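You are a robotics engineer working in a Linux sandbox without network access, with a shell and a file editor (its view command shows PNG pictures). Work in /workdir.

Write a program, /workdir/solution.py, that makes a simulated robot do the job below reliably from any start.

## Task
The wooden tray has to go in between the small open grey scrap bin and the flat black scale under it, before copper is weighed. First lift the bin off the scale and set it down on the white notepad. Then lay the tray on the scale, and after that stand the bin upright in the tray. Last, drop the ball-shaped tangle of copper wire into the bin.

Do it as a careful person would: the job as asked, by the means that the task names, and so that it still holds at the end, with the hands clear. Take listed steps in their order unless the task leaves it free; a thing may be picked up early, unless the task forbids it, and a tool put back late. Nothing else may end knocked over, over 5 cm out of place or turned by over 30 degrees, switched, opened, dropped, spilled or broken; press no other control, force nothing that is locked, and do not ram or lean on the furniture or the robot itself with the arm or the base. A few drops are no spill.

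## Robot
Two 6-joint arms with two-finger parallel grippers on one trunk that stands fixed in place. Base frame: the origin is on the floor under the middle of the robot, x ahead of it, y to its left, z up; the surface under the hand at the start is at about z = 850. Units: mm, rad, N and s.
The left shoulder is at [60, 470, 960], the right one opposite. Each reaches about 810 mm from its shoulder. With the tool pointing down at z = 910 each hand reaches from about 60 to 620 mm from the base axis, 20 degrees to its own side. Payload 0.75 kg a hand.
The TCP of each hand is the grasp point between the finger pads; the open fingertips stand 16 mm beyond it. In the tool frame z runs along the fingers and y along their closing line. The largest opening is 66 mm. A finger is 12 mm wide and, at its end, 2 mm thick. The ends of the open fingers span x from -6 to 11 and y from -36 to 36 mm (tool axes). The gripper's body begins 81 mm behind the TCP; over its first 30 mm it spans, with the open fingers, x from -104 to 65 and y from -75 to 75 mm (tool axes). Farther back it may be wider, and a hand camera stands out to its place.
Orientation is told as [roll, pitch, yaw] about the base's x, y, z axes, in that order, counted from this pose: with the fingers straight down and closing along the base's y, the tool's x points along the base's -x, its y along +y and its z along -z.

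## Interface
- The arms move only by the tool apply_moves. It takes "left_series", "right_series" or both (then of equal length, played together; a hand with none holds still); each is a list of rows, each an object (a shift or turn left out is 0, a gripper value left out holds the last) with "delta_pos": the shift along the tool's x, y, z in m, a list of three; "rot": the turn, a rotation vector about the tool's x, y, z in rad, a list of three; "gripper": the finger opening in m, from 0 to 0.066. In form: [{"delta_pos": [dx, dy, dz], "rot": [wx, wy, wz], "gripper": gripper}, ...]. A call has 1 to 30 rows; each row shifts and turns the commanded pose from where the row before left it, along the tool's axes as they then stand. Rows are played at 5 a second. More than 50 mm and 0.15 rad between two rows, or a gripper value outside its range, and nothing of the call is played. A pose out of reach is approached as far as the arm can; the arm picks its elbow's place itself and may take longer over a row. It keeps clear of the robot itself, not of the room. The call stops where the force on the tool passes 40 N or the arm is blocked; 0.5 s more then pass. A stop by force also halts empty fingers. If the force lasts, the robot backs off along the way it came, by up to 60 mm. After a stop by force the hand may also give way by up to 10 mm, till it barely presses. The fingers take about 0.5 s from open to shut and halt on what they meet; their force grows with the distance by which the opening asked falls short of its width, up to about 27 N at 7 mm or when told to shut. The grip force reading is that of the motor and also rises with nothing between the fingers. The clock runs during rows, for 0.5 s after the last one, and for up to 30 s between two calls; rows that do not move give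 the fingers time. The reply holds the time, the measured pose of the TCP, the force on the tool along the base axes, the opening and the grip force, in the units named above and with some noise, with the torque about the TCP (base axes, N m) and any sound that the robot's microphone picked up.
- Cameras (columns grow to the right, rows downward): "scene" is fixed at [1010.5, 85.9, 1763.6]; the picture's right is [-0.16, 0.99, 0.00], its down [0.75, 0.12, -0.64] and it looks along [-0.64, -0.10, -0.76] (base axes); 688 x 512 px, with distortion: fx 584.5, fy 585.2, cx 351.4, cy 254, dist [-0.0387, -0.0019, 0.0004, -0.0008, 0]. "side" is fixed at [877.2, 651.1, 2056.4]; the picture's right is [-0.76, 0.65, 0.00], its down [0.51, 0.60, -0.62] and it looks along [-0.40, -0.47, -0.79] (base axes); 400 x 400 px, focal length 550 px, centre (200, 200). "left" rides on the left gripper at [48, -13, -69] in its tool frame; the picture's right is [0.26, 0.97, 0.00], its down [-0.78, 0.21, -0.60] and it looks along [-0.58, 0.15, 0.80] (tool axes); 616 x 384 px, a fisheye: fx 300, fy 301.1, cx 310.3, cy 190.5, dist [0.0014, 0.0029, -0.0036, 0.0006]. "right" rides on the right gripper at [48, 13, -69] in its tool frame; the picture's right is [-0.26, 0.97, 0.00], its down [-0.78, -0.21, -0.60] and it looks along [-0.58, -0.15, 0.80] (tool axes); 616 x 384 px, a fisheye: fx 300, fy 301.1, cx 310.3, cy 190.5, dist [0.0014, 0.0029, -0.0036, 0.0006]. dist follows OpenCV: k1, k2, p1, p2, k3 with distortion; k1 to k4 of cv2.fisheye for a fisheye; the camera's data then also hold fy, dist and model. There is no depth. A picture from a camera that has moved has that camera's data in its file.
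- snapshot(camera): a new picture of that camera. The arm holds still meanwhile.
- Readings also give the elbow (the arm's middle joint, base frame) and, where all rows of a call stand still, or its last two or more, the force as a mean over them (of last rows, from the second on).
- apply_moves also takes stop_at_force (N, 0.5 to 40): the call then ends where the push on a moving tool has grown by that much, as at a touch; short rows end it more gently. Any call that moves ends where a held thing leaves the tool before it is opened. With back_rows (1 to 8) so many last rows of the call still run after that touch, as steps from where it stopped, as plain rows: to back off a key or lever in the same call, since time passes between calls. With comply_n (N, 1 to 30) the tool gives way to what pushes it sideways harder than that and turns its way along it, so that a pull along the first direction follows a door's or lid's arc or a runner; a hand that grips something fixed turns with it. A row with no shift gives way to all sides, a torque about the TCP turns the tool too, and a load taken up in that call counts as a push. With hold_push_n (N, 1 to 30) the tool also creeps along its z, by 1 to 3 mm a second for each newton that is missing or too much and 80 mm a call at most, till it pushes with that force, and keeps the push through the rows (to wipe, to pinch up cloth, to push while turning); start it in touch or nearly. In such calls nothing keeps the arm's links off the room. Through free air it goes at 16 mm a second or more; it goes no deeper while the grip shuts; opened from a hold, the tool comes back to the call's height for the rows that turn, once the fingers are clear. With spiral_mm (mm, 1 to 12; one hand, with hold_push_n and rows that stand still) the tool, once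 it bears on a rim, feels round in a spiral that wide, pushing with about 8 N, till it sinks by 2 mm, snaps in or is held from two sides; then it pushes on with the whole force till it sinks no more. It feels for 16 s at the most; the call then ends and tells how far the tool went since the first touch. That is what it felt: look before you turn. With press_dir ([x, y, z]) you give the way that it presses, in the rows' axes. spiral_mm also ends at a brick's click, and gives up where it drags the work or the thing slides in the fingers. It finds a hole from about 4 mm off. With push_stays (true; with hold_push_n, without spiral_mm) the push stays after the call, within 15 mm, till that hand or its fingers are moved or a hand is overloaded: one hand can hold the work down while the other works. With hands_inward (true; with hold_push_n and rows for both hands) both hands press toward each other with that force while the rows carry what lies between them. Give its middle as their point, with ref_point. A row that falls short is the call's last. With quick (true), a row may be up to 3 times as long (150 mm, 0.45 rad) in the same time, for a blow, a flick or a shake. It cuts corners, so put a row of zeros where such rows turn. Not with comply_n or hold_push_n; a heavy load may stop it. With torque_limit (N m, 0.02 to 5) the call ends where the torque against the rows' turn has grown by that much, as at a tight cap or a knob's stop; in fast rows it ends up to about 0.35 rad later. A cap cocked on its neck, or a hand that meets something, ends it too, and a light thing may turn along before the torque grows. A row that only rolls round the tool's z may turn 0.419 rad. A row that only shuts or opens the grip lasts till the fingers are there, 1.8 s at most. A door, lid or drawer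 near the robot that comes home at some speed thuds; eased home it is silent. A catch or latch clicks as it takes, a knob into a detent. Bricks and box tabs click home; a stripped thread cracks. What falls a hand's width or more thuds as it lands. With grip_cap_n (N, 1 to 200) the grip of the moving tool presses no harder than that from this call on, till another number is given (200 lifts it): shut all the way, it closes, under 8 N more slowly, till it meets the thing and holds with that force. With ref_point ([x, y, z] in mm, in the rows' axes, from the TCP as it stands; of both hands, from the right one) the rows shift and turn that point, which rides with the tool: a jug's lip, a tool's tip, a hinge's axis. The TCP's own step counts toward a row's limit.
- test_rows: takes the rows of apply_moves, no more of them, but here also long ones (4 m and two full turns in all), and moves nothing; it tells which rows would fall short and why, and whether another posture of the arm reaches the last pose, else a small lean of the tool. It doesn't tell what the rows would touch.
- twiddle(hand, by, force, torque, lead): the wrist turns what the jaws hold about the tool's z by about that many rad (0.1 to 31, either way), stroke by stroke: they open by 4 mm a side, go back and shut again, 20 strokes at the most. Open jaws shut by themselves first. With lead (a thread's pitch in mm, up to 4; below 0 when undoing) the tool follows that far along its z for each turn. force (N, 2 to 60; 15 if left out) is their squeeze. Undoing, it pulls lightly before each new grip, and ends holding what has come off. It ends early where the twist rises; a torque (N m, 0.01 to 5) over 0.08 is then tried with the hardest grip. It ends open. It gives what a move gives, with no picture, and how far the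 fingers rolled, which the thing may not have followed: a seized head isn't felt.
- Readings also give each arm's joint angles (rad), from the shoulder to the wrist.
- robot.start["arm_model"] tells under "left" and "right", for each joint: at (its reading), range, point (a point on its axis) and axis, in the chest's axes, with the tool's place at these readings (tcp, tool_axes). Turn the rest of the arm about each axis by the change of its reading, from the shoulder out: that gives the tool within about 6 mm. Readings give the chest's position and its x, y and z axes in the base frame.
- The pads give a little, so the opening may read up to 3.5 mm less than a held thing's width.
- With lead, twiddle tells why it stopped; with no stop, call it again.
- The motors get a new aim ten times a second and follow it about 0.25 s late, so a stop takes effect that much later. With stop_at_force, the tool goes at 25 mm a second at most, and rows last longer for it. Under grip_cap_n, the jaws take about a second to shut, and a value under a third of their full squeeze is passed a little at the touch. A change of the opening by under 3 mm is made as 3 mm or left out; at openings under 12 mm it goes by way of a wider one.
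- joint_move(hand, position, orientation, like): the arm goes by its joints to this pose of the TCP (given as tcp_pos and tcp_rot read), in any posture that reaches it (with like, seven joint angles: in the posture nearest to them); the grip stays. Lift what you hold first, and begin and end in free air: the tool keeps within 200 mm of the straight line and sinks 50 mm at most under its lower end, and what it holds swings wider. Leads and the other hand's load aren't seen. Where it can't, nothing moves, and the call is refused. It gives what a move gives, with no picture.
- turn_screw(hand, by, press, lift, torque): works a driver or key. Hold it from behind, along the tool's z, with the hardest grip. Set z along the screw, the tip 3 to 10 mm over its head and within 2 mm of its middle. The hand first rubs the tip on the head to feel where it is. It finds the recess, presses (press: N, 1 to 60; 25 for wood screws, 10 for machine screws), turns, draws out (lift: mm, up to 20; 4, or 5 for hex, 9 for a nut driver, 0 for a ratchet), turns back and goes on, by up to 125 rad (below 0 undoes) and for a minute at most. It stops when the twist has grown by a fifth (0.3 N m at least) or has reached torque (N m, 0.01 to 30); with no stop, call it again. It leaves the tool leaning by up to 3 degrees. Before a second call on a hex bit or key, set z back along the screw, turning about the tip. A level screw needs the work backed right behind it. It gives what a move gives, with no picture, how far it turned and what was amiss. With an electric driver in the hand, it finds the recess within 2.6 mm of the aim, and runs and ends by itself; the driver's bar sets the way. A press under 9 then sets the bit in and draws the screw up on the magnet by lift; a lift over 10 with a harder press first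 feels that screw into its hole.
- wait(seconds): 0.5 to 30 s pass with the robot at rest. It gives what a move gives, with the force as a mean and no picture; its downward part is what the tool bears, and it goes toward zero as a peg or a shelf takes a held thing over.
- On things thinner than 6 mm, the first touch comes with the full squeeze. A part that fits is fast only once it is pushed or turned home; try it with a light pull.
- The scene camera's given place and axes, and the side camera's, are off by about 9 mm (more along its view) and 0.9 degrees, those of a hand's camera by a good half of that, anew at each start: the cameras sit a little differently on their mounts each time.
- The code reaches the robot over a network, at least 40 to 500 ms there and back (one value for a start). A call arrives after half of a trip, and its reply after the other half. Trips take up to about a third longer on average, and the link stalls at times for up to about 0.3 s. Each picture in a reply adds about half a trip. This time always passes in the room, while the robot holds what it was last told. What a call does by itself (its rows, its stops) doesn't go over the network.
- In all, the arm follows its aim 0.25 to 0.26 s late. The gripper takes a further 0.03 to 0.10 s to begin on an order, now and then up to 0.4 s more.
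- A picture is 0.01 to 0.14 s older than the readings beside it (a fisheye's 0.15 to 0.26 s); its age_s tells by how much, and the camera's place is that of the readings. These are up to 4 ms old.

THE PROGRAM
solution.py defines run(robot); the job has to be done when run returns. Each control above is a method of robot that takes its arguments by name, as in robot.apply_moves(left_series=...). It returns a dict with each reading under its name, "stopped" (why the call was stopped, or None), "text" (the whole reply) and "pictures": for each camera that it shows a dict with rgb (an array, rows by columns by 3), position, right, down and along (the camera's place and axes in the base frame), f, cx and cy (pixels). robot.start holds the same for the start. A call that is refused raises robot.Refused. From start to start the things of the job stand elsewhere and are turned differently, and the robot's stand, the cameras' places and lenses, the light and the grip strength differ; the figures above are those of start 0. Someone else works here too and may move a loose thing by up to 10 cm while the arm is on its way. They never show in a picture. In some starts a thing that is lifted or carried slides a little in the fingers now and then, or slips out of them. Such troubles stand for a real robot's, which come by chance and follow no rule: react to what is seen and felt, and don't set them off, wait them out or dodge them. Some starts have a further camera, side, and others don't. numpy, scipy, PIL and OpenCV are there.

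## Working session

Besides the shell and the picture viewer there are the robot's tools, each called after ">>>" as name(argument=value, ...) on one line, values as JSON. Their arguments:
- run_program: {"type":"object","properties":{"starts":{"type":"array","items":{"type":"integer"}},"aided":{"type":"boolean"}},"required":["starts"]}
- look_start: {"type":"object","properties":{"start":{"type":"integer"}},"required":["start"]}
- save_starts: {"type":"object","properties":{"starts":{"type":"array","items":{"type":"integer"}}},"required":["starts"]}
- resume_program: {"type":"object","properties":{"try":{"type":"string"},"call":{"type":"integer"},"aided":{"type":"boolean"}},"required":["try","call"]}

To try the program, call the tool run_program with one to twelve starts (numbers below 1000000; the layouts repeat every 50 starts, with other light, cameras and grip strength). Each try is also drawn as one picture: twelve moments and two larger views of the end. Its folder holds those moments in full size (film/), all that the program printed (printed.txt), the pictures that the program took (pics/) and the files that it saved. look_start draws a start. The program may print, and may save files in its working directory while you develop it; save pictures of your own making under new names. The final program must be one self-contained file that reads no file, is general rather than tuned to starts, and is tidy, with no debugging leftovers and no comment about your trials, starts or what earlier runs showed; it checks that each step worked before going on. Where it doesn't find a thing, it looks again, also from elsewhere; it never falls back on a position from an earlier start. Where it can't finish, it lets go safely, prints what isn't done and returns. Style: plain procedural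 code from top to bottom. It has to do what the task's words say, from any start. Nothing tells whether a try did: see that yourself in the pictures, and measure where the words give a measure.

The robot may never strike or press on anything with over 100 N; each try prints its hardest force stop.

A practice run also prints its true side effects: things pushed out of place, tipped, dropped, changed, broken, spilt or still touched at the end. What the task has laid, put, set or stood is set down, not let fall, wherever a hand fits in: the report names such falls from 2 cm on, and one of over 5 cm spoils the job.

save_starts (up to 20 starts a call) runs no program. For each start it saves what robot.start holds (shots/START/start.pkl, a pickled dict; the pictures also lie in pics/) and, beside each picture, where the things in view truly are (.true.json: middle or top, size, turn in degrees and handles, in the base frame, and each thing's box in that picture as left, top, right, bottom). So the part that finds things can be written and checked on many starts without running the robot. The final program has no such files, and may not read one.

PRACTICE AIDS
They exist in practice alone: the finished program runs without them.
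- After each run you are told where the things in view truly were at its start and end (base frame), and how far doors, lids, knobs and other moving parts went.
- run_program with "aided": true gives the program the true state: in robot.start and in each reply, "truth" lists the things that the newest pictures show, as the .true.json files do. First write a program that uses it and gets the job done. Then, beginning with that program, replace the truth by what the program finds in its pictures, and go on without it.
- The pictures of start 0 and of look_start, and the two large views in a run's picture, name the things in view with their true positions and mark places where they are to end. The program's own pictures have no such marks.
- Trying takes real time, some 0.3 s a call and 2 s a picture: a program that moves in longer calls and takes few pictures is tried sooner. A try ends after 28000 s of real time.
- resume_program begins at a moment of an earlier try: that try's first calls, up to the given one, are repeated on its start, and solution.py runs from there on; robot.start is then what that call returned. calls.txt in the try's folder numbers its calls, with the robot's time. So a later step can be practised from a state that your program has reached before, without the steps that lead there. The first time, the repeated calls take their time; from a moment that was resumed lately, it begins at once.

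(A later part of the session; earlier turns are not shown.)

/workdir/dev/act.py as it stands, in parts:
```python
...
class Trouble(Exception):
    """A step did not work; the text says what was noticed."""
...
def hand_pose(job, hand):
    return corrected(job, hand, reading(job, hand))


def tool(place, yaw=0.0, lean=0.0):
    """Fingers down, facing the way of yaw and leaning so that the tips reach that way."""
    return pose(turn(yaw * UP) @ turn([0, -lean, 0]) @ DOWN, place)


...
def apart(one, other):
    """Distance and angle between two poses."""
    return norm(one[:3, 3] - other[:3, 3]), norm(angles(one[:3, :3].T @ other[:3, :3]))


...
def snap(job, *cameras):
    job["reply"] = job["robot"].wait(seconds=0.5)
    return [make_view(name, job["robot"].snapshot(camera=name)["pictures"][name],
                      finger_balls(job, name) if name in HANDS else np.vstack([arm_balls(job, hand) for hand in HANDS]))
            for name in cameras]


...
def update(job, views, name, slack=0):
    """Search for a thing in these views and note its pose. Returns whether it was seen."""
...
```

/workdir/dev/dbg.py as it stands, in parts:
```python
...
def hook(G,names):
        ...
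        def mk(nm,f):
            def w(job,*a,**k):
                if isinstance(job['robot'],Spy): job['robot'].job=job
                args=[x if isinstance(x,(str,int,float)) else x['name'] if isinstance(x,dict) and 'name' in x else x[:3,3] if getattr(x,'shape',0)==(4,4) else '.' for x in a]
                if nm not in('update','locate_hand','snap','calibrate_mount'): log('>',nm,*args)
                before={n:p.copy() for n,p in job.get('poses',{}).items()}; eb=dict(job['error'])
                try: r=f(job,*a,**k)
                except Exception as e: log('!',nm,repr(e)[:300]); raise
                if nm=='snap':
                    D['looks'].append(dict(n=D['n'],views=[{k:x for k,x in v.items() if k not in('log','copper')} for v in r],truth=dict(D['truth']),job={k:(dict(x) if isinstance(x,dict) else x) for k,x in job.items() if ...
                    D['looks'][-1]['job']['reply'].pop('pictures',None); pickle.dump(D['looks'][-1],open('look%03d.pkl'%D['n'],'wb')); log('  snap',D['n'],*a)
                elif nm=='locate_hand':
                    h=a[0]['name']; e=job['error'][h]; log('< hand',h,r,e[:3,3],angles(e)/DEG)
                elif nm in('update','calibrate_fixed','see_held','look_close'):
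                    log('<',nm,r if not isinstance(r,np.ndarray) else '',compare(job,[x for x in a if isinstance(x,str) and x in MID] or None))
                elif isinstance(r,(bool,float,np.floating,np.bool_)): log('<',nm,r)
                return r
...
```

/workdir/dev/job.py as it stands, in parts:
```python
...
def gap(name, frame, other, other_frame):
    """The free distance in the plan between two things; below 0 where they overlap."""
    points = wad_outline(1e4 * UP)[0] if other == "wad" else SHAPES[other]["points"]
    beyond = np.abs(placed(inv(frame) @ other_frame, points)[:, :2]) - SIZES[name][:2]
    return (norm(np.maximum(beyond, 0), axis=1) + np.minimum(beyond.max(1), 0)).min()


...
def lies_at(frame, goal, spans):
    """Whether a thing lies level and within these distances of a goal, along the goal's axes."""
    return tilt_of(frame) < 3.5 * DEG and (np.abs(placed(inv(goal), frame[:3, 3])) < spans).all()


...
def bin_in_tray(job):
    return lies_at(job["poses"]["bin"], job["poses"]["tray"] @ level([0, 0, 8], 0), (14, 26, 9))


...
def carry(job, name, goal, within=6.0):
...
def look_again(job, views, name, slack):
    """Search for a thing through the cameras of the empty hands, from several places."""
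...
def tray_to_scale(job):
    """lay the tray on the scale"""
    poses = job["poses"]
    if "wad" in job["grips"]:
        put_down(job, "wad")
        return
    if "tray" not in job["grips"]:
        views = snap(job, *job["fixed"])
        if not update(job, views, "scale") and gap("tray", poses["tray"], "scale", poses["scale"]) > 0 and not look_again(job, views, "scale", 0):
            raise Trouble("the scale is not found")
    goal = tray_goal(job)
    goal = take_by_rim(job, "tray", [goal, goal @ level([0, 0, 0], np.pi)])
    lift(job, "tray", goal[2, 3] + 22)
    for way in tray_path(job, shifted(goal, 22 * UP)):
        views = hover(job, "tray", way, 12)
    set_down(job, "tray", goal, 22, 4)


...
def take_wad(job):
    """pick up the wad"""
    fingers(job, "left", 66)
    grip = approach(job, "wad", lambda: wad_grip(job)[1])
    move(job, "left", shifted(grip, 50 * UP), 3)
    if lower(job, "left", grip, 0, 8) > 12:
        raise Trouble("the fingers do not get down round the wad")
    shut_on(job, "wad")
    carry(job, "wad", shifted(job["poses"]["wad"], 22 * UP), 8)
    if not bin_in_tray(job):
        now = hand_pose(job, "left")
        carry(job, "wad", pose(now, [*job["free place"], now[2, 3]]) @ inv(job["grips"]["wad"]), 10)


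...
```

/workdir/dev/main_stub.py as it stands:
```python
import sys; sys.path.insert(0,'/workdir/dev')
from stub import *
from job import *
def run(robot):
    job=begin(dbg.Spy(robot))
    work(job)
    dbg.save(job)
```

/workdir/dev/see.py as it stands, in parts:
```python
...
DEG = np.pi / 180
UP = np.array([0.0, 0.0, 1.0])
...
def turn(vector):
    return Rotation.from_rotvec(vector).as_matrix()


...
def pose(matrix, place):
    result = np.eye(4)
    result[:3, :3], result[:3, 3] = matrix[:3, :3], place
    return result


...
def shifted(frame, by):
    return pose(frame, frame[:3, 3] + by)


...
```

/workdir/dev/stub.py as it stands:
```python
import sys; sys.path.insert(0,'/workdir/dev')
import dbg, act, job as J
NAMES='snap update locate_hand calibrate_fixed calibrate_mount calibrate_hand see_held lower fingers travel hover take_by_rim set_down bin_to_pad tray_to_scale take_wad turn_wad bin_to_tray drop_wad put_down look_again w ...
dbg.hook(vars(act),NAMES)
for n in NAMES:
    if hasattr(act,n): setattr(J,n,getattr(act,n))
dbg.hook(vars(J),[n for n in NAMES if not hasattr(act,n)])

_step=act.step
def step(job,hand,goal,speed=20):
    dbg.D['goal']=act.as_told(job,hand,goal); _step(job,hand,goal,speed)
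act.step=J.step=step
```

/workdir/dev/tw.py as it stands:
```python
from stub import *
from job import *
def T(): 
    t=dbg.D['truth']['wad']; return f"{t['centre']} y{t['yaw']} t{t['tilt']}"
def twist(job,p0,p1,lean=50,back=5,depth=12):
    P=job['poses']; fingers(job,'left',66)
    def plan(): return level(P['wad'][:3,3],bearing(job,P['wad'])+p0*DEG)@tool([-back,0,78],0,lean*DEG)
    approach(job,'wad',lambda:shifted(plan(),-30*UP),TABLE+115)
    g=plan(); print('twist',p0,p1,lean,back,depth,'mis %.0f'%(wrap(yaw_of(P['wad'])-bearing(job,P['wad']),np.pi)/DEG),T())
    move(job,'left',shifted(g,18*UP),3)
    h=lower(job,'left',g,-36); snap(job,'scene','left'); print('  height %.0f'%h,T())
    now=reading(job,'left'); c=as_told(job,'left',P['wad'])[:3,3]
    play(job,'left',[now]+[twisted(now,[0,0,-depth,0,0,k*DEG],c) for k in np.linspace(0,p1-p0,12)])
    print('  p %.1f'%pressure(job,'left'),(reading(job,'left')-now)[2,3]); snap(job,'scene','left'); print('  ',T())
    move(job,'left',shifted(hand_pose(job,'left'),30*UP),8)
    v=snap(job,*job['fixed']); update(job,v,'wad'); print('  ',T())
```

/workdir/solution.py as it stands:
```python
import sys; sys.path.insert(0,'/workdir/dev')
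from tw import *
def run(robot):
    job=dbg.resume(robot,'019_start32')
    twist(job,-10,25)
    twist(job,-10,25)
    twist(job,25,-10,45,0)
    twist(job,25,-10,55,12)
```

```bash
cd /workdir; cp dev/main_stub.py solution.py; cat dev/sumlog.py; ls runs | tail -5
```

```text
import re,sys,numpy as np
for d in sys.argv[1:]:
    mx=[];ctx=''
    for l in open(d+'/dbg.txt'):
        if l.startswith('>'): ctx=l[2:40].strip()
        m=re.search(r'#(\d+).*F\[([-\d\s]+)\]',l)
        if m: mx.append((round(float(np.linalg.norm([int(x) for x in m[2].split()]))),m[1],ctx))
        if l.startswith('!'): print(d,l[:200].strip())
    print(d,len(mx),sorted(mx)[::-1][:3])
017_start37
018_start37
019_start32
019_start37
020_start32
```

>>> run_program(starts=[37,32,9,16], aided=true)

```text
start 37: the program ran to its end; ended at 365 s after 301 calls; force stops 0; side effects: none; picture: runs/021_start37/film.png
truly, at the start (base frame, mm): parts bin middle [510.0, -60.0, 931.0], turned 90.0 degrees; notepad middle [434.0, -301.0, 854.0], turned -7.0 degrees; wooden tray middle [449.0, 236.0, 865.0], turned -85.0 degrees; kitchen scale pan top [508.0, -60.0, 868.0], turned -90.0 degrees; wooden tray top [449.0, 236.0, 858.0], turned -85.0 degrees; tangled copper wad middle [653.0, 86.0, 886.0], turned 174.0 degrees; parts bin top [510.0, -60.0, 873.0], turned 90.0 degrees; kettle base plug middle [321.0, 800.0, 990.0], turned 90.0 degrees; kitchen scale middle [490.0, -60.0, 859.0], turned -90.0 degrees; copper wire hank middle [520.0, 680.0, 855.0], turned 69.0 degrees
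truly, at the end (base frame, mm): parts bin middle [517.0, -78.0, 938.0], turned -179.0 degrees; notepad middle [434.0, -301.0, 854.0], turned -7.0 degrees; wooden tray middle [518.0, -79.0, 883.0], turned -90.0 degrees; wooden tray top [518.0, -79.0, 876.0], turned -90.0 degrees; tangled copper wad middle [514.0, -42.0, 916.0], turned -157.0 degrees; parts bin top [517.0, -78.0, 880.0], turned -179.0 degrees; kitchen scale tare button middle [404.0, -115.0, 869.0], slid to -0.0 (shut 0.0, open 2.0); kitchen scale middle [490.0, -60.0, 859.0], turned -90.0 degrees
truly, parts that move: kitchen scale tare button slides from 0 (shut) to 2 (open) mm: -0 at the start, -0 to -0 on the way, -0 at the end; small red pliers handle turns from 0 (shut) to 32 (open) degrees: 0 at the start, 0 to 0 on the way, 0 at the end
The job is done.

start 32: the program ran to its end; ended at 391 s after 322 calls; force stops 0; side effects: none; picture: runs/021_start32/film.png
truly, at the start (base frame, mm): parts bin middle [510.0, 40.0, 931.0], turned 90.0 degrees; notepad middle [472.0, -187.0, 854.0], turned -180.0 degrees; wooden tray middle [414.0, 313.0, 865.0], turned -178.0 degrees; kitchen scale pan top [508.0, 40.0, 868.0], turned -90.0 degrees; wooden tray top [414.0, 313.0, 858.0], turned -178.0 degrees; tangled copper wad middle [691.0, 169.0, 886.0], turned -22.0 degrees; parts bin top [510.0, 40.0, 873.0], turned 90.0 degrees; kitchen scale middle [490.0, 40.0, 859.0], turned -90.0 degrees
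truly, at the end (base frame, mm): parts bin middle [510.0, 21.0, 938.0], turned -180.0 degrees; notepad middle [472.0, -187.0, 854.0], turned -180.0 degrees; wooden tray middle [514.0, 22.0, 883.0], turned 90.0 degrees; tangled copper wad middle [529.0, 86.0, 910.0], turned 39.0 degrees; kitchen scale tare button middle [404.0, -15.0, 869.0], slid to -0.0 (shut 0.0, open 2.0); kitchen scale middle [490.0, 40.0, 859.0], turned -90.0 degrees
truly, parts that move: kitchen scale tare button slides from 0 (shut) to 2 (open) mm: 1.1 at the start, -0 to 1.2 on the way, -0 at the end; small red pliers handle turns from 0 (shut) to 32 (open) degrees: 0 at the start, 0 to 0 on the way, 0 at the end
The job is done.

start 9: the program ran to its end; ended at 480 s after 401 calls; force stops 0; side effects: none; picture: runs/021_start9/film.png
truly, at the start (base frame, mm): parts bin middle [460.0, -10.0, 931.0], turned 90.0 degrees; notepad middle [344.0, -249.0, 854.0], turned 20.0 degrees; wooden tray middle [357.0, 251.0, 865.0], turned 180.0 degrees; kitchen scale pan top [458.0, -10.0, 868.0], turned -90.0 degrees; wooden tray top [357.0, 251.0, 858.0], turned 180.0 degrees; tangled copper wad middle [629.0, 54.0, 886.0], turned 0.0 degrees; parts bin top [460.0, -10.0, 873.0], turned 90.0 degrees; kitchen scale middle [440.0, -10.0, 859.0], turned -90.0 degrees
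truly, at the end (base frame, mm): parts bin middle [466.0, -12.0, 938.0], turned 180.0 degrees; notepad middle [344.0, -249.0, 854.0], turned 20.0 degrees; wooden tray middle [466.0, -10.0, 883.0], turned 90.0 degrees; kitchen scale pan top [458.0, -10.0, 868.0], turned -90.0 degrees; wooden tray top [466.0, -10.0, 876.0], turned 90.0 degrees; tangled copper wad middle [442.0, -4.0, 910.0], turned -91.0 degrees; parts bin top [466.0, -12.0, 880.0], turned 180.0 degrees; kitchen scale tare button middle [354.0, -65.0, 869.0], slid to -0.0 (shut 0.0, open 2.0); varnish tin lid middle [600.0, -260.0, 857.0], turned 90.0 degrees; copper wire hank middle [621.0, 290.0, 858.0], turned 42.0 degrees; kitchen scale middle [440.0, -10.0, 859.0], turned -90.0 degrees; green scrap carton middle [674.0, 354.0, 915.0], turned 51.0 degrees
truly, parts that move: kitchen scale tare button slides from 0 (shut) to 2 (open) mm: -0 at the start, -0 to -0 on the way, -0 at the end; varnish brush bristles turns from -40 (shut) to 40 (open) degrees: 0.1 at the start, 0.1 to 0.1 on the way, 0.1 at the end
The job is done.

start 16: the program ran to its end; ended at 371 s after 300 calls; force stops 0; side effects: none; picture: runs/021_start16/film.png
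truly, at the start (base frame, mm): parts bin middle [510.0, 40.0, 931.0], turned 90.0 degrees; notepad middle [406.0, -212.0, 854.0], turned 85.0 degrees; wooden tray middle [430.0, 331.0, 865.0], turned 109.0 degrees; kitchen scale pan top [508.0, 40.0, 868.0], turned -90.0 degrees; wooden tray top [430.0, 331.0, 858.0], turned 109.0 degrees; tangled copper wad middle [697.0, 158.0, 886.0], turned 174.0 degrees; parts bin top [510.0, 40.0, 873.0], turned 90.0 degrees; kitchen scale middle [490.0, 40.0, 859.0], turned -90.0 degrees
truly, at the end (base frame, mm): parts bin middle [504.0, 22.0, 938.0], turned -177.0 degrees; notepad middle [406.0, -212.0, 854.0], turned 85.0 degrees; wooden tray middle [516.0, 20.0, 883.0], turned 91.0 degrees; tangled copper wad middle [497.0, 40.0, 910.0], turned -66.0 degrees; kitchen scale tare button middle [404.0, -15.0, 869.0], slid to -0.0 (shut 0.0, open 2.0); kitchen scale middle [490.0, 40.0, 859.0], turned -90.0 degrees
truly, parts that move: kitchen scale tare button slides from 0 (shut) to 2 (open) mm: -0 at the start, -0 to -0 on the way, -0 at the end; small red pliers handle turns from 0 (shut) to 32 (open) degrees: 0 at the start, 0 to 0 on the way, 0 at the end
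The job is done.
```

View /workdir/runs/021_start37/film.png

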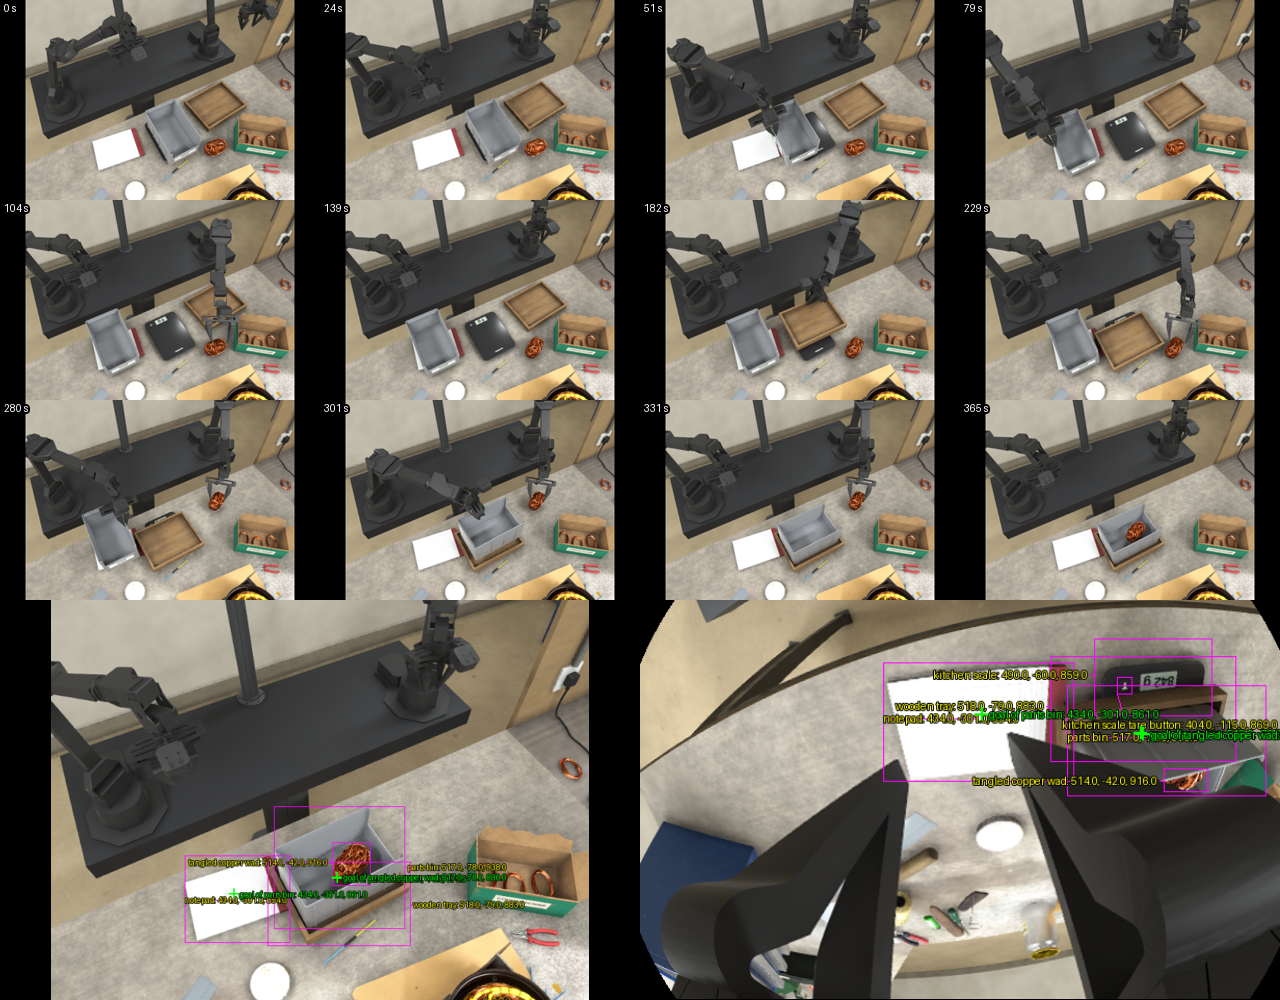

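```bash
cd /workdir; python3 dev/sumlog.py runs/021_*; grep -v '^  ' runs/021_start9/dbg.txt | cut -c1-170
```

```text
runs/021_start16 190 [(33, '182', 'travel left [690.4 166.6 952.9] 975.0'), (32, '26', 'lower right [463.2 -31.5 984.4] 0'), (32, '25', 'lower right [463.2 -31.5 984.4] 0')]
runs/021_start32 205 [(32, '26', 'lower right [451.8 -21.2 984.4] 0'), (32, '25', 'lower right [451.8 -21.2 984.4] 0'), (31, '267', 'see_held bin')]
runs/021_start37 187 [(34, '285', 'lower left [ 514.3  -32.1 1026.1] 0'), (34, '159', 'hover tray [515.9 -77.2 890. ] 4'), (33, '106', 'fingers left 66.0')]
runs/021_start9 251 [(39, '186', 'travel left [619.4  65.7 953.7] 975.0'), (35, '192', 'travel left [619.4  65.7 953.7] 975.0'), (35, '191', 'travel left [619.4  65.7 953.7] 975.0')]
> travel left [ 290.  310. 1130.]
> travel right [ 290. -310. 1130.]
> calibrate_fixed
< calibrate_fixed None  | bin [453.7  -4.1 930.8] y-0.2 t0.0 (e [ 0.  -0.4 -0.1] -0 T0) | tray [351.4 257.6 865. ] y-0.3 t0.0 (e [-0.1 -0.   0.1] -0 T0) | pad [ 337.1 -24
> calibrate_hand left
> fingers left 66
< fingers 66.0
< calibrate_mount True
< hand left True [-9.2  4.1  1.5] [-1.4  1.4 -0.8]
> calibrate_hand right
> fingers right 66
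< fingers 66.0
< calibrate_mount True
< hand right True [-7.3 14.6  0.5] [-0.4 -2.7  1.5]
> wad_in_bin .
< wad_in_bin False
< update True  | bin [453.7  -4.  931.3] y-0.2 t0.5 (e [-0.  -0.3  0.4] -0 T0)
< update True  | tray [351.4 257.6 864.9] y-0.3 t0.1 (e [-0.1  0.   0. ] -0 T0)
< update True  | wad [622.7  59.9 886. ] y89.3 t0.0 (e [-0.2  0.1  0.1] -1 T0)
> bin_to_pad
> take_by_rim bin .
> fingers right 44
< fingers 44.0
> travel right [ 453.9  -76.  1039.6] 975.0
< update True  | bin [453.6  -4.1 931.2] y-0.2 t0.5 (e [-0.1 -0.4  0.3] -0 T0)
< hand right True [-9.2 15.   1.4] [-0.4 -2.4  2.5]
> lower right [453.8 -76.  984.5] 0
< lower 1.5250014927637494
> fingers right 0
< fingers 2.6
> hover bin [453.   -4.1 892. ] 7
> see_held bin
< see_held [{'position': array([1053.4, -329.6, 1558.1]), 'right': array([0.4, 0.9, 0. ]), 'down': array([ 0.5, -0.2, -0.8]), 'along': array([-0.8,  0.3, -0.6]), 'f': 624




































> hover bin [413.2 -90.7 890.8] 14
> see_held bin
< see_held [{'position': array([1053.4, -329.6, 1558.1]), 'right': array([0.4, 0.9, 0. ]), 'down': array([ 0.5, -0.2, -0.8]), 'along': array([-0.8,  0.3, -0.6]), 'f': 624




































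< update True  | pad [ 337.1 -242.   854. ] y110.1 t0.0 (e [0.1 0.3 0.1] 0 T0)
> set_down bin [ 337.1 -242.   858. ] 33.9999999995423 7
> hover bin [ 337.1 -242.   892. ] 7
> see_held bin
< see_held [{'position': array([1053.4, -329.6, 1558.1]), 'right': array([0.4, 0.9, 0. ]), 'down': array([ 0.5, -0.2, -0.8]), 'along': array([-0.8,  0.3, -0.6]), 'f': 624




































> lower right [ 299.2 -306.4  977.1]
< lower -0.4704827613090856
> see_held bin
< see_held [{'position': array([1053.4, -329.6, 1558.1]), 'right': array([0.4, 0.9, 0. ]), 'down': array([ 0.5, -0.2, -0.8]), 'along': array([-0.8,  0.3, -0.6]), 'f': 624




































> fingers right 34
< fingers 33.6
> travel left [ 290.  310. 1130.]
> fingers right 34
< fingers 33.6
> travel right [ 290. -310. 1130.]
> wad_in_bin .
< wad_in_bin False
< update True  | bin [ 337.2 -240.7  920.5] y-29.6 t0.5 (e [0.1 0.7 0.6] -0 T0)
< update True  | tray [351.4 257.6 864.9] y-0.3 t0.1 (e [-0.1  0.  -0. ] -0 T0)
< update True  | wad [623.  60. 886.] y89.7 t0.0 (e [0.1 0.2 0.1] -0 T0)
> turn_wad
> fingers left 66
< fingers 66.0
> travel left [619.2  64.7 952. ] 975.0
< update True  | wad [623.2  59.9 886. ] y89.1 t0.0 (e [0.2 0.1 0.1] -1 T0)
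< hand left True [ 1.8 12.7  2.9] [-1.7  0.8 -0.4]
> lower left [619.4  64.7 920. ] -6
< lower -1.998584226582011
< update True  | wad [626.5  59.8 886. ] y134.1 t0.0 (e [-0.4 -0.   0.1] -2 T0)
> fingers left 66.0
< fingers 66.0
> travel left [ 290.  310. 1130.]
> travel right [ 290. -310. 1130.]
> wad_in_bin .
< wad_in_bin False
< update True  | bin [ 337.1 -240.7  920.5] y-29.6 t0.5 (e [0.1 0.7 0.6] -0 T0)
< update True  | tray [351.4 257.6 865. ] y-0.3 t0.1 (e [-0.1  0.   0. ] -0 T0)
< update True  | wad [626.4  59.9 886. ] y134.7 t0.0 (e [-0.5  0.1  0.1] -1 T0)
> tray_to_scale
< update True  | scale [430.4  -2.5 859. ] y-0.2 t0.0 (e [-3.4  1.1  0.1] -0 T0)
> take_by_rim tray .
> fingers left 44
< fingers 44.0
> travel left [350.9 162.6 929.8] 975.0
< update True  | tray [351.4 257.6 865. ] y-0.3 t0.1 (e [-0.1  0.   0. ] -0 T0)
< hand left True [-2.  11.4 -3.5] [-0.1  2.1  1.1]
> lower left [350.8 162.6 874.9] -14
< lower 0.4496240474852584
> fingers left 0
< fingers 9.6
> hover tray [351.4 257.7 890. ] 7
> see_held tray
< see_held [{'position': array([1053.4, -329.6, 1558.1]), 'right': array([0.4, 0.9, 0. ]), 'down': array([ 0.5, -0.2, -0.8]), 'along': array([-0.8,  0.3, -0.6]), 'f': 624




































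> hover tray [352.7 257.9 890. ] 12
> see_held tray
< see_held [{'position': array([1053.4, -329.6, 1558.1]), 'right': array([0.4, 0.9, 0. ]), 'down': array([ 0.5, -0.2, -0.8]), 'along': array([-0.8,  0.3, -0.6]), 'f': 624




































> hover tray [352.7  49.5 890. ] 12
> see_held tray
< see_held [{'position': array([1053.4, -329.6, 1558.1]), 'right': array([0.4, 0.9, 0. ]), 'down': array([ 0.5, -0.2, -0.8]), 'along': array([-0.8,  0.3, -0.6]), 'f': 624




































> set_down tray [458.4  -2.6 868. ] 22 4
> hover tray [458.4  -2.6 890. ] 4
> see_held tray
< see_held [{'position': array([1053.4, -329.6, 1558.1]), 'right': array([0.4, 0.9, 0. ]), 'down': array([ 0.5, -0.2, -0.8]), 'along': array([-0.8,  0.3, -0.6]), 'f': 624




































> lower left [364.9   5.1 889.7]
< lower -0.7486559626352118
> see_held tray
< see_held [{'position': array([1053.4, -329.6, 1558.1]), 'right': array([0.4, 0.9, 0. ]), 'down': array([ 0.5, -0.2, -0.8]), 'along': array([-0.8,  0.3, -0.6]), 'f': 624




































> fingers left 34
< fingers 33.6
> fingers left 34
< fingers 33.6
> travel left [ 290.  310. 1130.]
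> travel right [ 290. -310. 1130.]
> wad_in_bin .
< wad_in_bin False
< update True  | bin [ 337.1 -240.7  920.5] y-29.6 t0.4 (e [0.1 0.7 0.6] -0 T0)
< update True  | tray [457.2  -1.7 882.4] y-90.2 t0.1 (e [-0.5  0.  -0.6] -0 T0)
< update True  | wad [626.2  59.9 886. ] y135.0 t0.0 (e [-0.8  0.1  0.1] -1 T0)
> take_wad
> fingers left 66
< fingers 65.6
> travel left [619.4  65.7 953.7] 975.0
< update True  | wad [626.3  59.8 886. ] y135.1 t0.0 (e [-0.7  0.   0.1] -1 T0)
< hand left True [-3.2 10.8  1.7] [-1.2  1.3  0. ]
> lower left [619.4  65.7 898.7] 0 8
< lower 0.736130719945777
> fingers left 0
< fingers 60.0
> travel right [ 290. -310. 1130.]
< update True  | bin [ 337.2 -240.6  920.5] y-29.6 t0.5 (e [0.1 0.7 0.6] -0 T0)
< update True  | tray [413.9  29.1 882.6] y-45.1 t0.1 (e [ 0.1 -0.3 -0.4] 0 T0)
> tray_to_scale
> put_down wad
> lower left [350.9 257.3 899.5]
< lower -0.21670909891190604
> fingers left 66
< fingers 66.0
> fingers left 66.0
< fingers 66.0
> travel left [ 290.  310. 1130.]
> travel right [ 290. -310. 1130.]
> wad_in_bin .
< wad_in_bin False
< update True  | bin [ 337.2 -240.7  920.5] y-29.6 t0.5 (e [0.1 0.7 0.6] -0 T0)
< update True  | tray [413.9  29.2 882.6] y-45.1 t0.1 (e [ 0.1 -0.3 -0.3] 0 T0)
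< update True  | wad [358.7 253.8 886.1] y136.2 t0.1 (e [ 0.2 -0.7  0.2] -1 T0)
> tray_to_scale
< update True  | scale [428.2  -3.1 859. ] y-0.2 t0.0 (e [-5.5  0.5  0.1] -0 T0)
> take_by_rim tray .
> fingers left 44
< fingers 44.0
> travel left [346.6 -37.9 947.4] 975.0
< update True  | tray [414.   29.2 882.6] y-45.1 t0.1 (e [ 0.1 -0.3 -0.3] 0 T0)
< hand left True [-4.4 11.6 -1. ] [-0.6  1.7  0.2]
> lower left [346.6 -37.9 892.4] -14
< lower 1.9176257109166954
> fingers left 0
< fingers 9.6
> hover tray [414.   29.2 890. ] 7
> see_held tray
< see_held [{'position': array([1053.4, -329.6, 1558.1]), 'right': array([0.4, 0.9, 0. ]), 'down': array([ 0.5, -0.2, -0.8]), 'along': array([-0.8,  0.3, -0.6]), 'f': 624




































> hover tray [411.4  17.5 890. ] 12
> see_held tray
< see_held [{'position': array([1053.4, -329.6, 1558.1]), 'right': array([0.4, 0.9, 0. ]), 'down': array([ 0.5, -0.2, -0.8]), 'along': array([-0.8,  0.3, -0.6]), 'f': 624




































> hover tray [459.2  -3.2 890. ] 12
> see_held tray
< see_held [{'position': array([1053.4, -329.6, 1558.1]), 'right': array([0.4, 0.9, 0. ]), 'down': array([ 0.5, -0.2, -0.8]), 'along': array([-0.8,  0.3, -0.6]), 'f': 624




































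> set_down tray [459.2  -3.2 868. ] 22 4
> hover tray [459.2  -3.2 890. ] 4
> see_held tray
< see_held [{'position': array([1053.4, -329.6, 1558.1]), 'right': array([0.4, 0.9, 0. ]), 'down': array([ 0.5, -0.2, -0.8]), 'along': array([-0.8,  0.3, -0.6]), 'f': 624




































> lower left [363.   -0.8 892. ]
< lower -0.9642238977195348
> see_held tray
< see_held [{'position': array([1053.4, -329.6, 1558.1]), 'right': array([0.4, 0.9, 0. ]), 'down': array([ 0.5, -0.2, -0.8]), 'along': array([-0.8,  0.3, -0.6]), 'f': 624




































> fingers left 34
< fingers 33.6
> fingers left 34
< fingers 33.6
> travel left [ 290.  310. 1130.]
> travel right [ 290. -310. 1130.]
> wad_in_bin .
< wad_in_bin False
< update True  | bin [ 337.2 -240.7  920.5] y-29.6 t0.5 (e [0.1 0.7 0.6] -0 T0)
< update True  | tray [459.4  -3.7 882.3] y-90.2 t0.2 (e [-0.3  0.1 -0.6] -0 T0)
< update True  | wad [358.6 253.9 886.1] y136.1 t0.1 (e [ 0.1 -0.7  0.2] -1 T0)
> take_wad
> fingers left 66
< fingers 65.6
> travel left [358.6 253.9 950.1] 975.0
< update True  | wad [358.7 253.9 886.1] y136.0 t0.1 (e [ 0.2 -0.7  0.2] -1 T0)
< hand left True [-6.7  7.2  0.8] [-1.8  1.4  0.6]
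> lower left [358.7 253.9 895.1] 0 8
< lower -0.34623474733757575
> fingers left 0
< fingers 60.0
> travel right [ 290. -310. 1130.]
< update True  | bin [ 337.2 -240.7  920.5] y-29.6 t0.5 (e [0.1 0.7 0.6] -0 T0)
< update True  | tray [459.4  -3.6 882.3] y-90.3 t0.2 (e [-0.3  0.1 -0.6] -0 T0)
> bin_to_tray
> take_by_rim bin .
> fingers right 44
< fingers 43.6
> travel right [ 372.8 -178.5 1029.2] 975.0
< update True  | bin [ 337.  -240.7  920.4] y-29.6 t0.5 (e [-0.   0.6  0.5] -0 T0)
< hand right True [-7.8 15.   0.9] [ 0.1 -2.1  3.4]
> lower right [ 372.6 -178.6  974.2] 0
< lower 1.9518586058264873
> fingers right 0
< fingers 2.6
> hover bin [ 337.  -240.2  913.3] 7
> see_held bin
< see_held [{'position': array([1053.4, -329.6, 1558.1]), 'right': array([0.4, 0.9, 0. ]), 'down': array([ 0.5, -0.2, -0.8]), 'along': array([-0.8,  0.3, -0.6]), 'f': 624




































> hover bin [ 386.4 -143.   912.7] 12
> see_held bin
< see_held [{'position': array([1053.4, -329.6, 1558.1]), 'right': array([0.4, 0.9, 0. ]), 'down': array([ 0.5, -0.2, -0.8]), 'along': array([-0.8,  0.3, -0.6]), 'f': 624




































< update True  | tray [459.4  -3.7 882.3] y-90.3 t0.2 (e [-0.3  0.  -0.6] -0 T0)
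> set_down bin [459.5  -3.6 875.3] 38 3
> hover bin [459.5  -3.6 913.3] 3
> see_held bin
< see_held [{'position': array([1053.4, -329.6, 1558.1]), 'right': array([0.4, 0.9, 0. ]), 'down': array([ 0.5, -0.2, -0.8]), 'along': array([-0.8,  0.3, -0.6]), 'f': 624




































> see_held bin
< see_held [{'position': array([1053.4, -329.6, 1558.1]), 'right': array([0.4, 0.9, 0. ]), 'down': array([ 0.5, -0.2, -0.8]), 'along': array([-0.8,  0.3, -0.6]), 'f': 624




































> lower right [385.6  -0.9 994. ]
< lower 1.8663287782555926
> see_held bin
< see_held [{'position': array([1053.4, -329.6, 1558.1]), 'right': array([0.4, 0.9, 0. ]), 'down': array([ 0.5, -0.2, -0.8]), 'along': array([-0.8,  0.3, -0.6]), 'f': 624




































> fingers right 34
< fingers 33.6
> fingers right 34
< fingers 33.6
> travel right [ 290. -310. 1130.]
< update True  | bin [458.6  -5.  939.8] y90.0 t0.5 (e [-0.2  0.7  1.9] 0 T0)
< update True  | tray [459.3  -3.3 882.7] y-90.4 t0.2 (e [-0.4  0.4 -0.2] -0 T0)
> drop_wad
> travel left [ 459.1   39.9 1065. ] 1065.0403043591596
> lower left [ 459.1   39.9 1007.5] 0
< lower -0.2742342351730258
> fingers left 66
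< fingers 66.0
> fingers left 30
< fingers 30.0
> fingers left 34
< fingers 34.0
> travel left [ 290.  310. 1130.]
> travel right [ 290. -310. 1130.]
> wad_in_bin .
< wad_in_bin True
< update True  | bin [459.3  -5.8 939.9] y89.7 t0.6 (e [-0.5 -0.1  2. ] -0 T0)
< update True  | tray [459.3  -3.4 882.9] y-90.3 t0.2 (e [-0.4  0.3 -0.1] -0 T0)
```

```bash
cd /workdir; sed -i "s/log('<',nm,r if not isinstance(r,np.ndarray) else ''/log('<',nm,r if isinstance(r,(bool,np.bool_)) else ''/" dev/dbg.py; for d in runs/021_*; do grep -E '^(  #|[<>!] )' $d/dbg.txt | cut -c1-190 > $d/d.txt; done; awk '/^> take_wad/{c++} c==1' runs/021_start9/d.txt | head -48
```

```text
> take_wad
> fingers left 66
  #181 t212.9 l n4 [ 288.7  302.9 1132.6] [ 0.5 -9.5 -0.6] cmd [0. 0. 0.] miss [-0.4  0.9  1.7] p-12.9 g65.6/0 F[ -2   1 -11]
< fingers 65.6
> travel left [619.4  65.7 953.7] 975.0
  #182 t214.5 l n5 [ 370.7  242.1 1091.4] [ -1.  -16.6 -10.1] cmd [ 85.5 -64.1 -47.7] miss [-1.2  1.3 -2.7] p0.1 g65.6/0 F[-12   7  -8]
  #183 t216.1 l n5 [ 455.4  178.2 1056.1] [ -2.2 -25.4 -20.5] cmd [ 84.3 -63.5 -35.9] miss [ 0.4 -0.4  0.6] p0.5 g65.6/0 F[-14  10  -6]
  #184 t217.8 l n5 [ 537.7  115.7 1017.1] [ -1.2 -33.5 -31.2] cmd [ 82.8 -61.7 -39.1] miss [-0.5 -0.8  0.1] p0.3 g65.6/0 F[-16  12  -5]
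  #185 t219.3 l n5 [624.4  51.9 979. ] [  1.8 -41.8 -43.1] cmd [ 83.6 -61.3 -38.6] miss [ 3.1 -2.5  0.5] p-0.4 g65.6/0 F[-28  19  -7]
  #186 t220.6 l n3 [622.6  54.2 955.1] [  2.1 -41.5 -43.4] cmd [-4.5  3.5 -0.6] miss [ 1.3 -0.2 -2.1] p-7.7 g65.6/0 F[ 31 -24   4]
< update True  | wad [626.3  59.8 886. ] y135.1 t0.0 (e [-0.7  0.   0.1] -1 T0)
< hand left True [-3.2 10.8  1.7] [-1.2  1.3  0. ]
  #191 t223.4 l n2 [623.4  55.9 952.5] [  2.2 -40.7 -42.4] cmd [  1.2  -0.3 -27.8] miss [0.7 1.  5.4] p-0.4 g65.6/0 F[-28  20  -6]
  #192 t224.5 l n2 [623.1  54.6 946.4] [  2.5 -40.2 -42.6] cmd [-0.7 -1.  -5.4] miss [ 0.4 -0.3 -0.7] p0.4 g65.6/0 F[-28  21  -5]
> lower left [619.4  65.7 898.7] 0 8
  #193 t226.1 l n5 [622.5  54.2 936.1] [  2.2 -40.1 -42.3] cmd [-1.6  1.1  3.2] miss [-0.2 -0.7  1.7] p-5.0 g65.6/0 F[ 22 -16   3]
  #194 t227.7 l n5 [622.8  54.3 928.2] [  2.3 -40.3 -42.3] cmd [  0.1   0.8 -15. ] miss [ 0.1 -0.6  4.1] p-1.8 g65.6/0 F[ 18 -12   5]
  #195 t229.4 l n5 [622.4  54.5 918.2] [  2.3 -40.5 -42.3] cmd [ -0.3   0.7 -16.4] miss [-0.3 -0.4  2. ] p-0.2 g65.6/0 F[13 -9  6]
  #196 t231.0 l n5 [622.5  55.5 911.1] [  2.6 -40.6 -42.5] cmd [  0.3   0.4 -12. ] miss [-0.2  0.6  4.9] p0.5 g65.6/0 F[-4  4  3]
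  #197 t232.4 l n4 [622.8  54.8 899.7] [  2.3 -39.9 -42.4] cmd [ 1.7 -1.7 -5.9] miss [ 0.1 -0.1 -1.4] p1.1 g65.6/0 F[-22  16   0]
  #198 t233.6 l n3 [623.   53.8 897.8] [  1.8 -40.3 -42.1] cmd [-0.9  0.6  3.9] miss [ 0.3 -1.1  2.1] p-2.8 g65.6/0 F[ 15 -12   3]
< lower 0.736130719945777
> fingers left 0
  #199 t235.3 l n4 [623.5  53.5 897.6] [  1.9 -40.6 -42.1] cmd [0. 0. 0.] miss [ 0.5 -0.3 -0.2] p-3.3 g60.0/33 F[ 4 -6  0]
< fingers 60.0
  #200 t236.7 l n4 [621.   54.6 914. ] [  1.7 -39.9 -42.2] cmd [ 1.5 -1.2 46. ] miss [-2.   0.8 -5.8] p-11.0 g60.0/33 F[ -4   3 -11]
  #201 t238.4 l n5 [592.4  76.5 915.7] [  2.2 -39.5 -42.6] cmd [-32.4  23.4  -7.1] miss [1.  0.5 1.7] p-9.5 g60.0/33 F[ 25 -18  -2]
  #202 t240.1 l n5 [564.   99.9 916.7] [  1.9 -40.1 -42.4] cmd [-30.6  20.8  -1.7] miss [2.2 2.6 2.7] p-9.1 g60.0/33 F[ 21 -16  -2]
  #203 t241.7 l n5 [533.5 119.8 916.9] [  1.8 -40.4 -42. ] cmd [-31.8  18.8  -2.6] miss [1.3 1.1 2.9] p-9.7 g60.0/33 F[ 20 -13  -3]
  #204 t243.3 l n5 [501.7 138.9 915.7] [  1.4 -40.3 -41.9] cmd [-30.9  20.2  -2.9] miss [-0.9 -1.1  1.7] p-9.9 g60.0/34 F[ 17 -11  -4]
  #205 t245.0 l n5 [472.9 159.7 915.7] [  1.6 -39.9 -42.3] cmd [-28.7  22.5  -1.7] miss [-0.1 -1.7  1.7] p-9.5 g60.0/33 F[16 -9 -3]
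  #206 t246.6 l n5 [443.7 181.6 915.8] [  1.7 -40.1 -42.5] cmd [-29.4  23.   -0.7] miss [ 0.3 -1.1  1.8] p-9.7 g60.0/33 F[ 14 -10  -3]
  #207 t248.2 l n5 [414.5 205.3 916.9] [  1.9 -40.1 -42. ] cmd [-29.8  22.4  -0.7] miss [0.7 1.2 2.9] p-10.0 g60.0/33 F[14 -8 -3]
  #208 t249.8 l n5 [383.  224.6 916.2] [  1.4 -40.1 -42.2] cmd [-30.1  20.   -1.7] miss [-1.2 -0.8  2.2] p-11.0 g60.0/34 F[12 -9 -4]
  #209 t251.4 l n5 [354.6 246.  915.2] [  2.  -40.1 -42.3] cmd [-28.3  22.1  -1.7] miss [-0.1 -0.8  1.2] p-11.1 g60.0/34 F[12 -7 -3]
> travel right [ 290. -310. 1130.]
< update True  | bin [ 337.2 -240.6  920.5] y-29.6 t0.5 (e [0.1 0.7 0.6] -0 T0)
< update True  | tray [413.9  29.1 882.6] y-45.1 t0.1 (e [ 0.1 -0.3 -0.4] 0 T0)
> tray_to_scale
> put_down wad
> lower left [350.9 257.3 899.5]
  #213 t256.6 l n5 [353.8 244.9 904.5] [  1.8 -40.3 -42.6] cmd [ -1.2   0.9 -20.9] miss [-0.3 -1.6  1.6] p-1.6 g60.0/33 F[3 0 6]
  #214 t257.8 l n3 [355.4 246.9 900.7] [  2.3 -40.3 -42.3] cmd [ 0.3  1.6 -4. ] miss [1.3 0.4 0.2] p-1.2 g60.0/32 F[3 0 6]
  #215 t259.0 l n3 [355.  246.5 898.5] [  2.5 -40.6 -42.2] cmd [-1.3 -0.4 -4. ] miss [0.9 0.  1.8] p-0.1 g60.0/34 F[5 1 9]
  #216 t260.2 l n3 [355.2 245.4 898.5] [  3.  -40.9 -43.3] cmd [-0.9  0.  -4. ] miss [ 1.1 -1.1  4. ] p2.4 g60.0/33 F[ 0  4 10]
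  #217 t261.5 l n3 [355.5 245.6 898. ] [  1.9 -41.  -42. ] cmd [-1.1  1.1 -4. ] miss [ 1.4 -0.9  3.5] p2.5 g60.0/33 F[ 0  2 11]
  #218 t262.7 l n3 [355.5 246.  897.6] [  1.8 -40.8 -41.9] cmd [-1.4  0.9 -4. ] miss [ 1.4 -0.5  3.6] p4.8 g60.0/33 F[ 3  4 15]
  #219 t263.9 l n1 [355.1 246.4 897.9] [  1.8 -40.2 -41.6] cmd [0.  0.  4.8] miss [-0.4  0.4 -4.5] p-1.0 g60.0/33 F[2 0 6]
```

```bash
cd /workdir; cp dev/job.py dev/job_v2.py; python3 - <<'E'
s=open('dev/job.py').read()
s=s.replace('''    carry(job, "wad", shifted(job["poses"]["wad"], 22 * UP), 8)
    if not bin_in_tray(job):
        now = hand_pose(job, "left")
        carry(job, "wad", pose(now, [*job["free place"], now[2, 3]]) @ inv(job["grips"]["wad"]), 10)
''','''    low = shifted(hand_pose(job, "left"), 20 * UP)
    high = shifted(low, 45 * UP) @ pose(turn([0, -10 * DEG, 0]), [0, 0, 0])
    way = [low, high] + [pose(frame, [*job["free place"], frame[2, 3]]) for frame in (high, low) if not bin_in_tray(job)]
    for frame in way:
        carry(job, "wad", frame @ inv(job["grips"]["wad"]), 8)
''')
s=s.replace('''    if "tray" not in job["grips"]:
        views = snap(job, *job["fixed"])
        if not update(job, views, "scale") and gap("tray", poses["tray"], "scale", poses["scale"]) > 0 and not look_again(job, views, "scale", 0):
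            raise Trouble("the scale is not found")
''','''    if "tray" not in job["grips"] and gap("tray", poses["tray"], "scale", poses["scale"]) > 0:
        views, before = snap(job, *job["fixed"]), poses["scale"]
        if not update(job, views, "scale") and not look_again(job, views, "scale", 0):
            raise Trouble("the scale is not found")
        if lies_at(poses["scale"], before, (12, 12, 5)) and apart(poses["scale"], before)[1] < 4 * DEG:
            poses["scale"] = before
''')
open('dev/job.py','w').write(s)
E
python3 - <<'E'
import sys; sys.path.insert(0,'/workdir/dev')
from act import *
a=tool([0,0,0],0.3,40*DEG); b=a@pose(turn([0,-10*DEG,0]),[0,0,0]); print(np.allclose(b,tool([0,0,0],0.3,50*DEG)))
E
grep -h 'update True  | scale' runs/0*/dbg.txt | cut -c1-100; grep -l 'left the tool' runs/*/dbg.txt; grep -h -B6 -A3 'left the tool' runs/01[3-6]*/dbg.txt | cut -c1-200 | head -50
```

```text
True
< update True  | scale [443.   -3.1 859. ] y0.1 t0.0 (e [-2.9 -0.3  0.1] 0 T0)
< update True  | scale [442.9  -3.1 859. ] y0.1 t0.0 (e [-3.  -0.3  0.1] 0 T0)
< update True  | scale [488.9  40.9 859. ] y0.5 t0.0 (e [-4.5  0.3  0.1] 1 T0)
< update True  | scale [440.4 -23.9 859. ] y-0.2 t0.0 (e [-0.4 -1.9  0.1] -0 T0)
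< update True  | scale [442.9  -2.8 859. ] y0.1 t0.0 (e [-2.9 -0.3  0.1] 0 T0)
< update True  | scale [442.9  -2.8 859. ] y0.1 t0.0 (e [-2.9 -0.3  0.1] 0 T0)
< update True  | scale [443.2  -3.9 859. ] y0.2 t0.0 (e [-2.7 -1.3  0.1] 0 T0)
< update True  | scale [489.2  40.5 859. ] y0.5 t0.0 (e [-4.5  0.3  0.1] 1 T0)
< update True  | scale [439.1  -6.1 859. ] y0.0 t0.0 (e [-5.4  1.4  0.1] 0 T0)
< update True  | scale [484.8 -57.2 859. ] y-0.2 t0.0 (e [-3.2  0.2  0.1] 0 T0)
< update True  | scale [489.2  40.3 859. ] y0.5 t0.0 (e [-4.5  0.   0.1] 1 T0)
< update True  | scale [477.2  51.9 859. ] y-0.8 t0.0 (e [-5.8  1.2  0.1] 0 T0)
< update True  | scale [485.  -57.2 859. ] y-0.1 t0.0 (e [-3.2  0.2  0.1] 0 T0)
< update True  | scale [430.4  -2.5 859. ] y-0.2 t0.0 (e [-3.4  1.1  0.1] -0 T0)
< update True  | scale [428.2  -3.1 859. ] y-0.2 t0.0 (e [-5.5  0.5  0.1] -0 T0)
runs/010_start33/dbg.txt
runs/016_start0/dbg.txt
        [0.2, 0.2, 0.2],
        ...,
        [0.2, 0.2, 0.2],
        [0.2, 0.2, 0.2],
        [0.2, 0.2, 0.2]]], shape=(400, 400, 3), dtype=float32)}]  | tray [395.1 277.8 875.5] y90.2 t6.2 (e [ 0.2  0.3 -0.5] 0 T6)
  #108 t111.1 l n3 [296.6 266.2 938.4] [  9.9 -24.6 -98.7] cmd [-2.4 -0.7 19.2] miss [ 4.5 -1.3  7. ] g0.0/20 F[-4  1 -1]
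! hover Trouble('the left arm stopped in row 3 (left hand): the held thing left the tool; the commanded pose is now the measured one')
! tray_to_scale Trouble('the left arm stopped in row 3 (left hand): the held thing left the tool; the commanded pose is now the measured one')
> fingers left 34
  #109 t112.7 l n4 [296.7 266.1 938.5] [  9.9 -24.6 -98.7] cmd [0. 0. 0.] miss [ 0.1 -0.1  0.1] g34.1/0 F[-4  2  0]
< fingers 34.1
```

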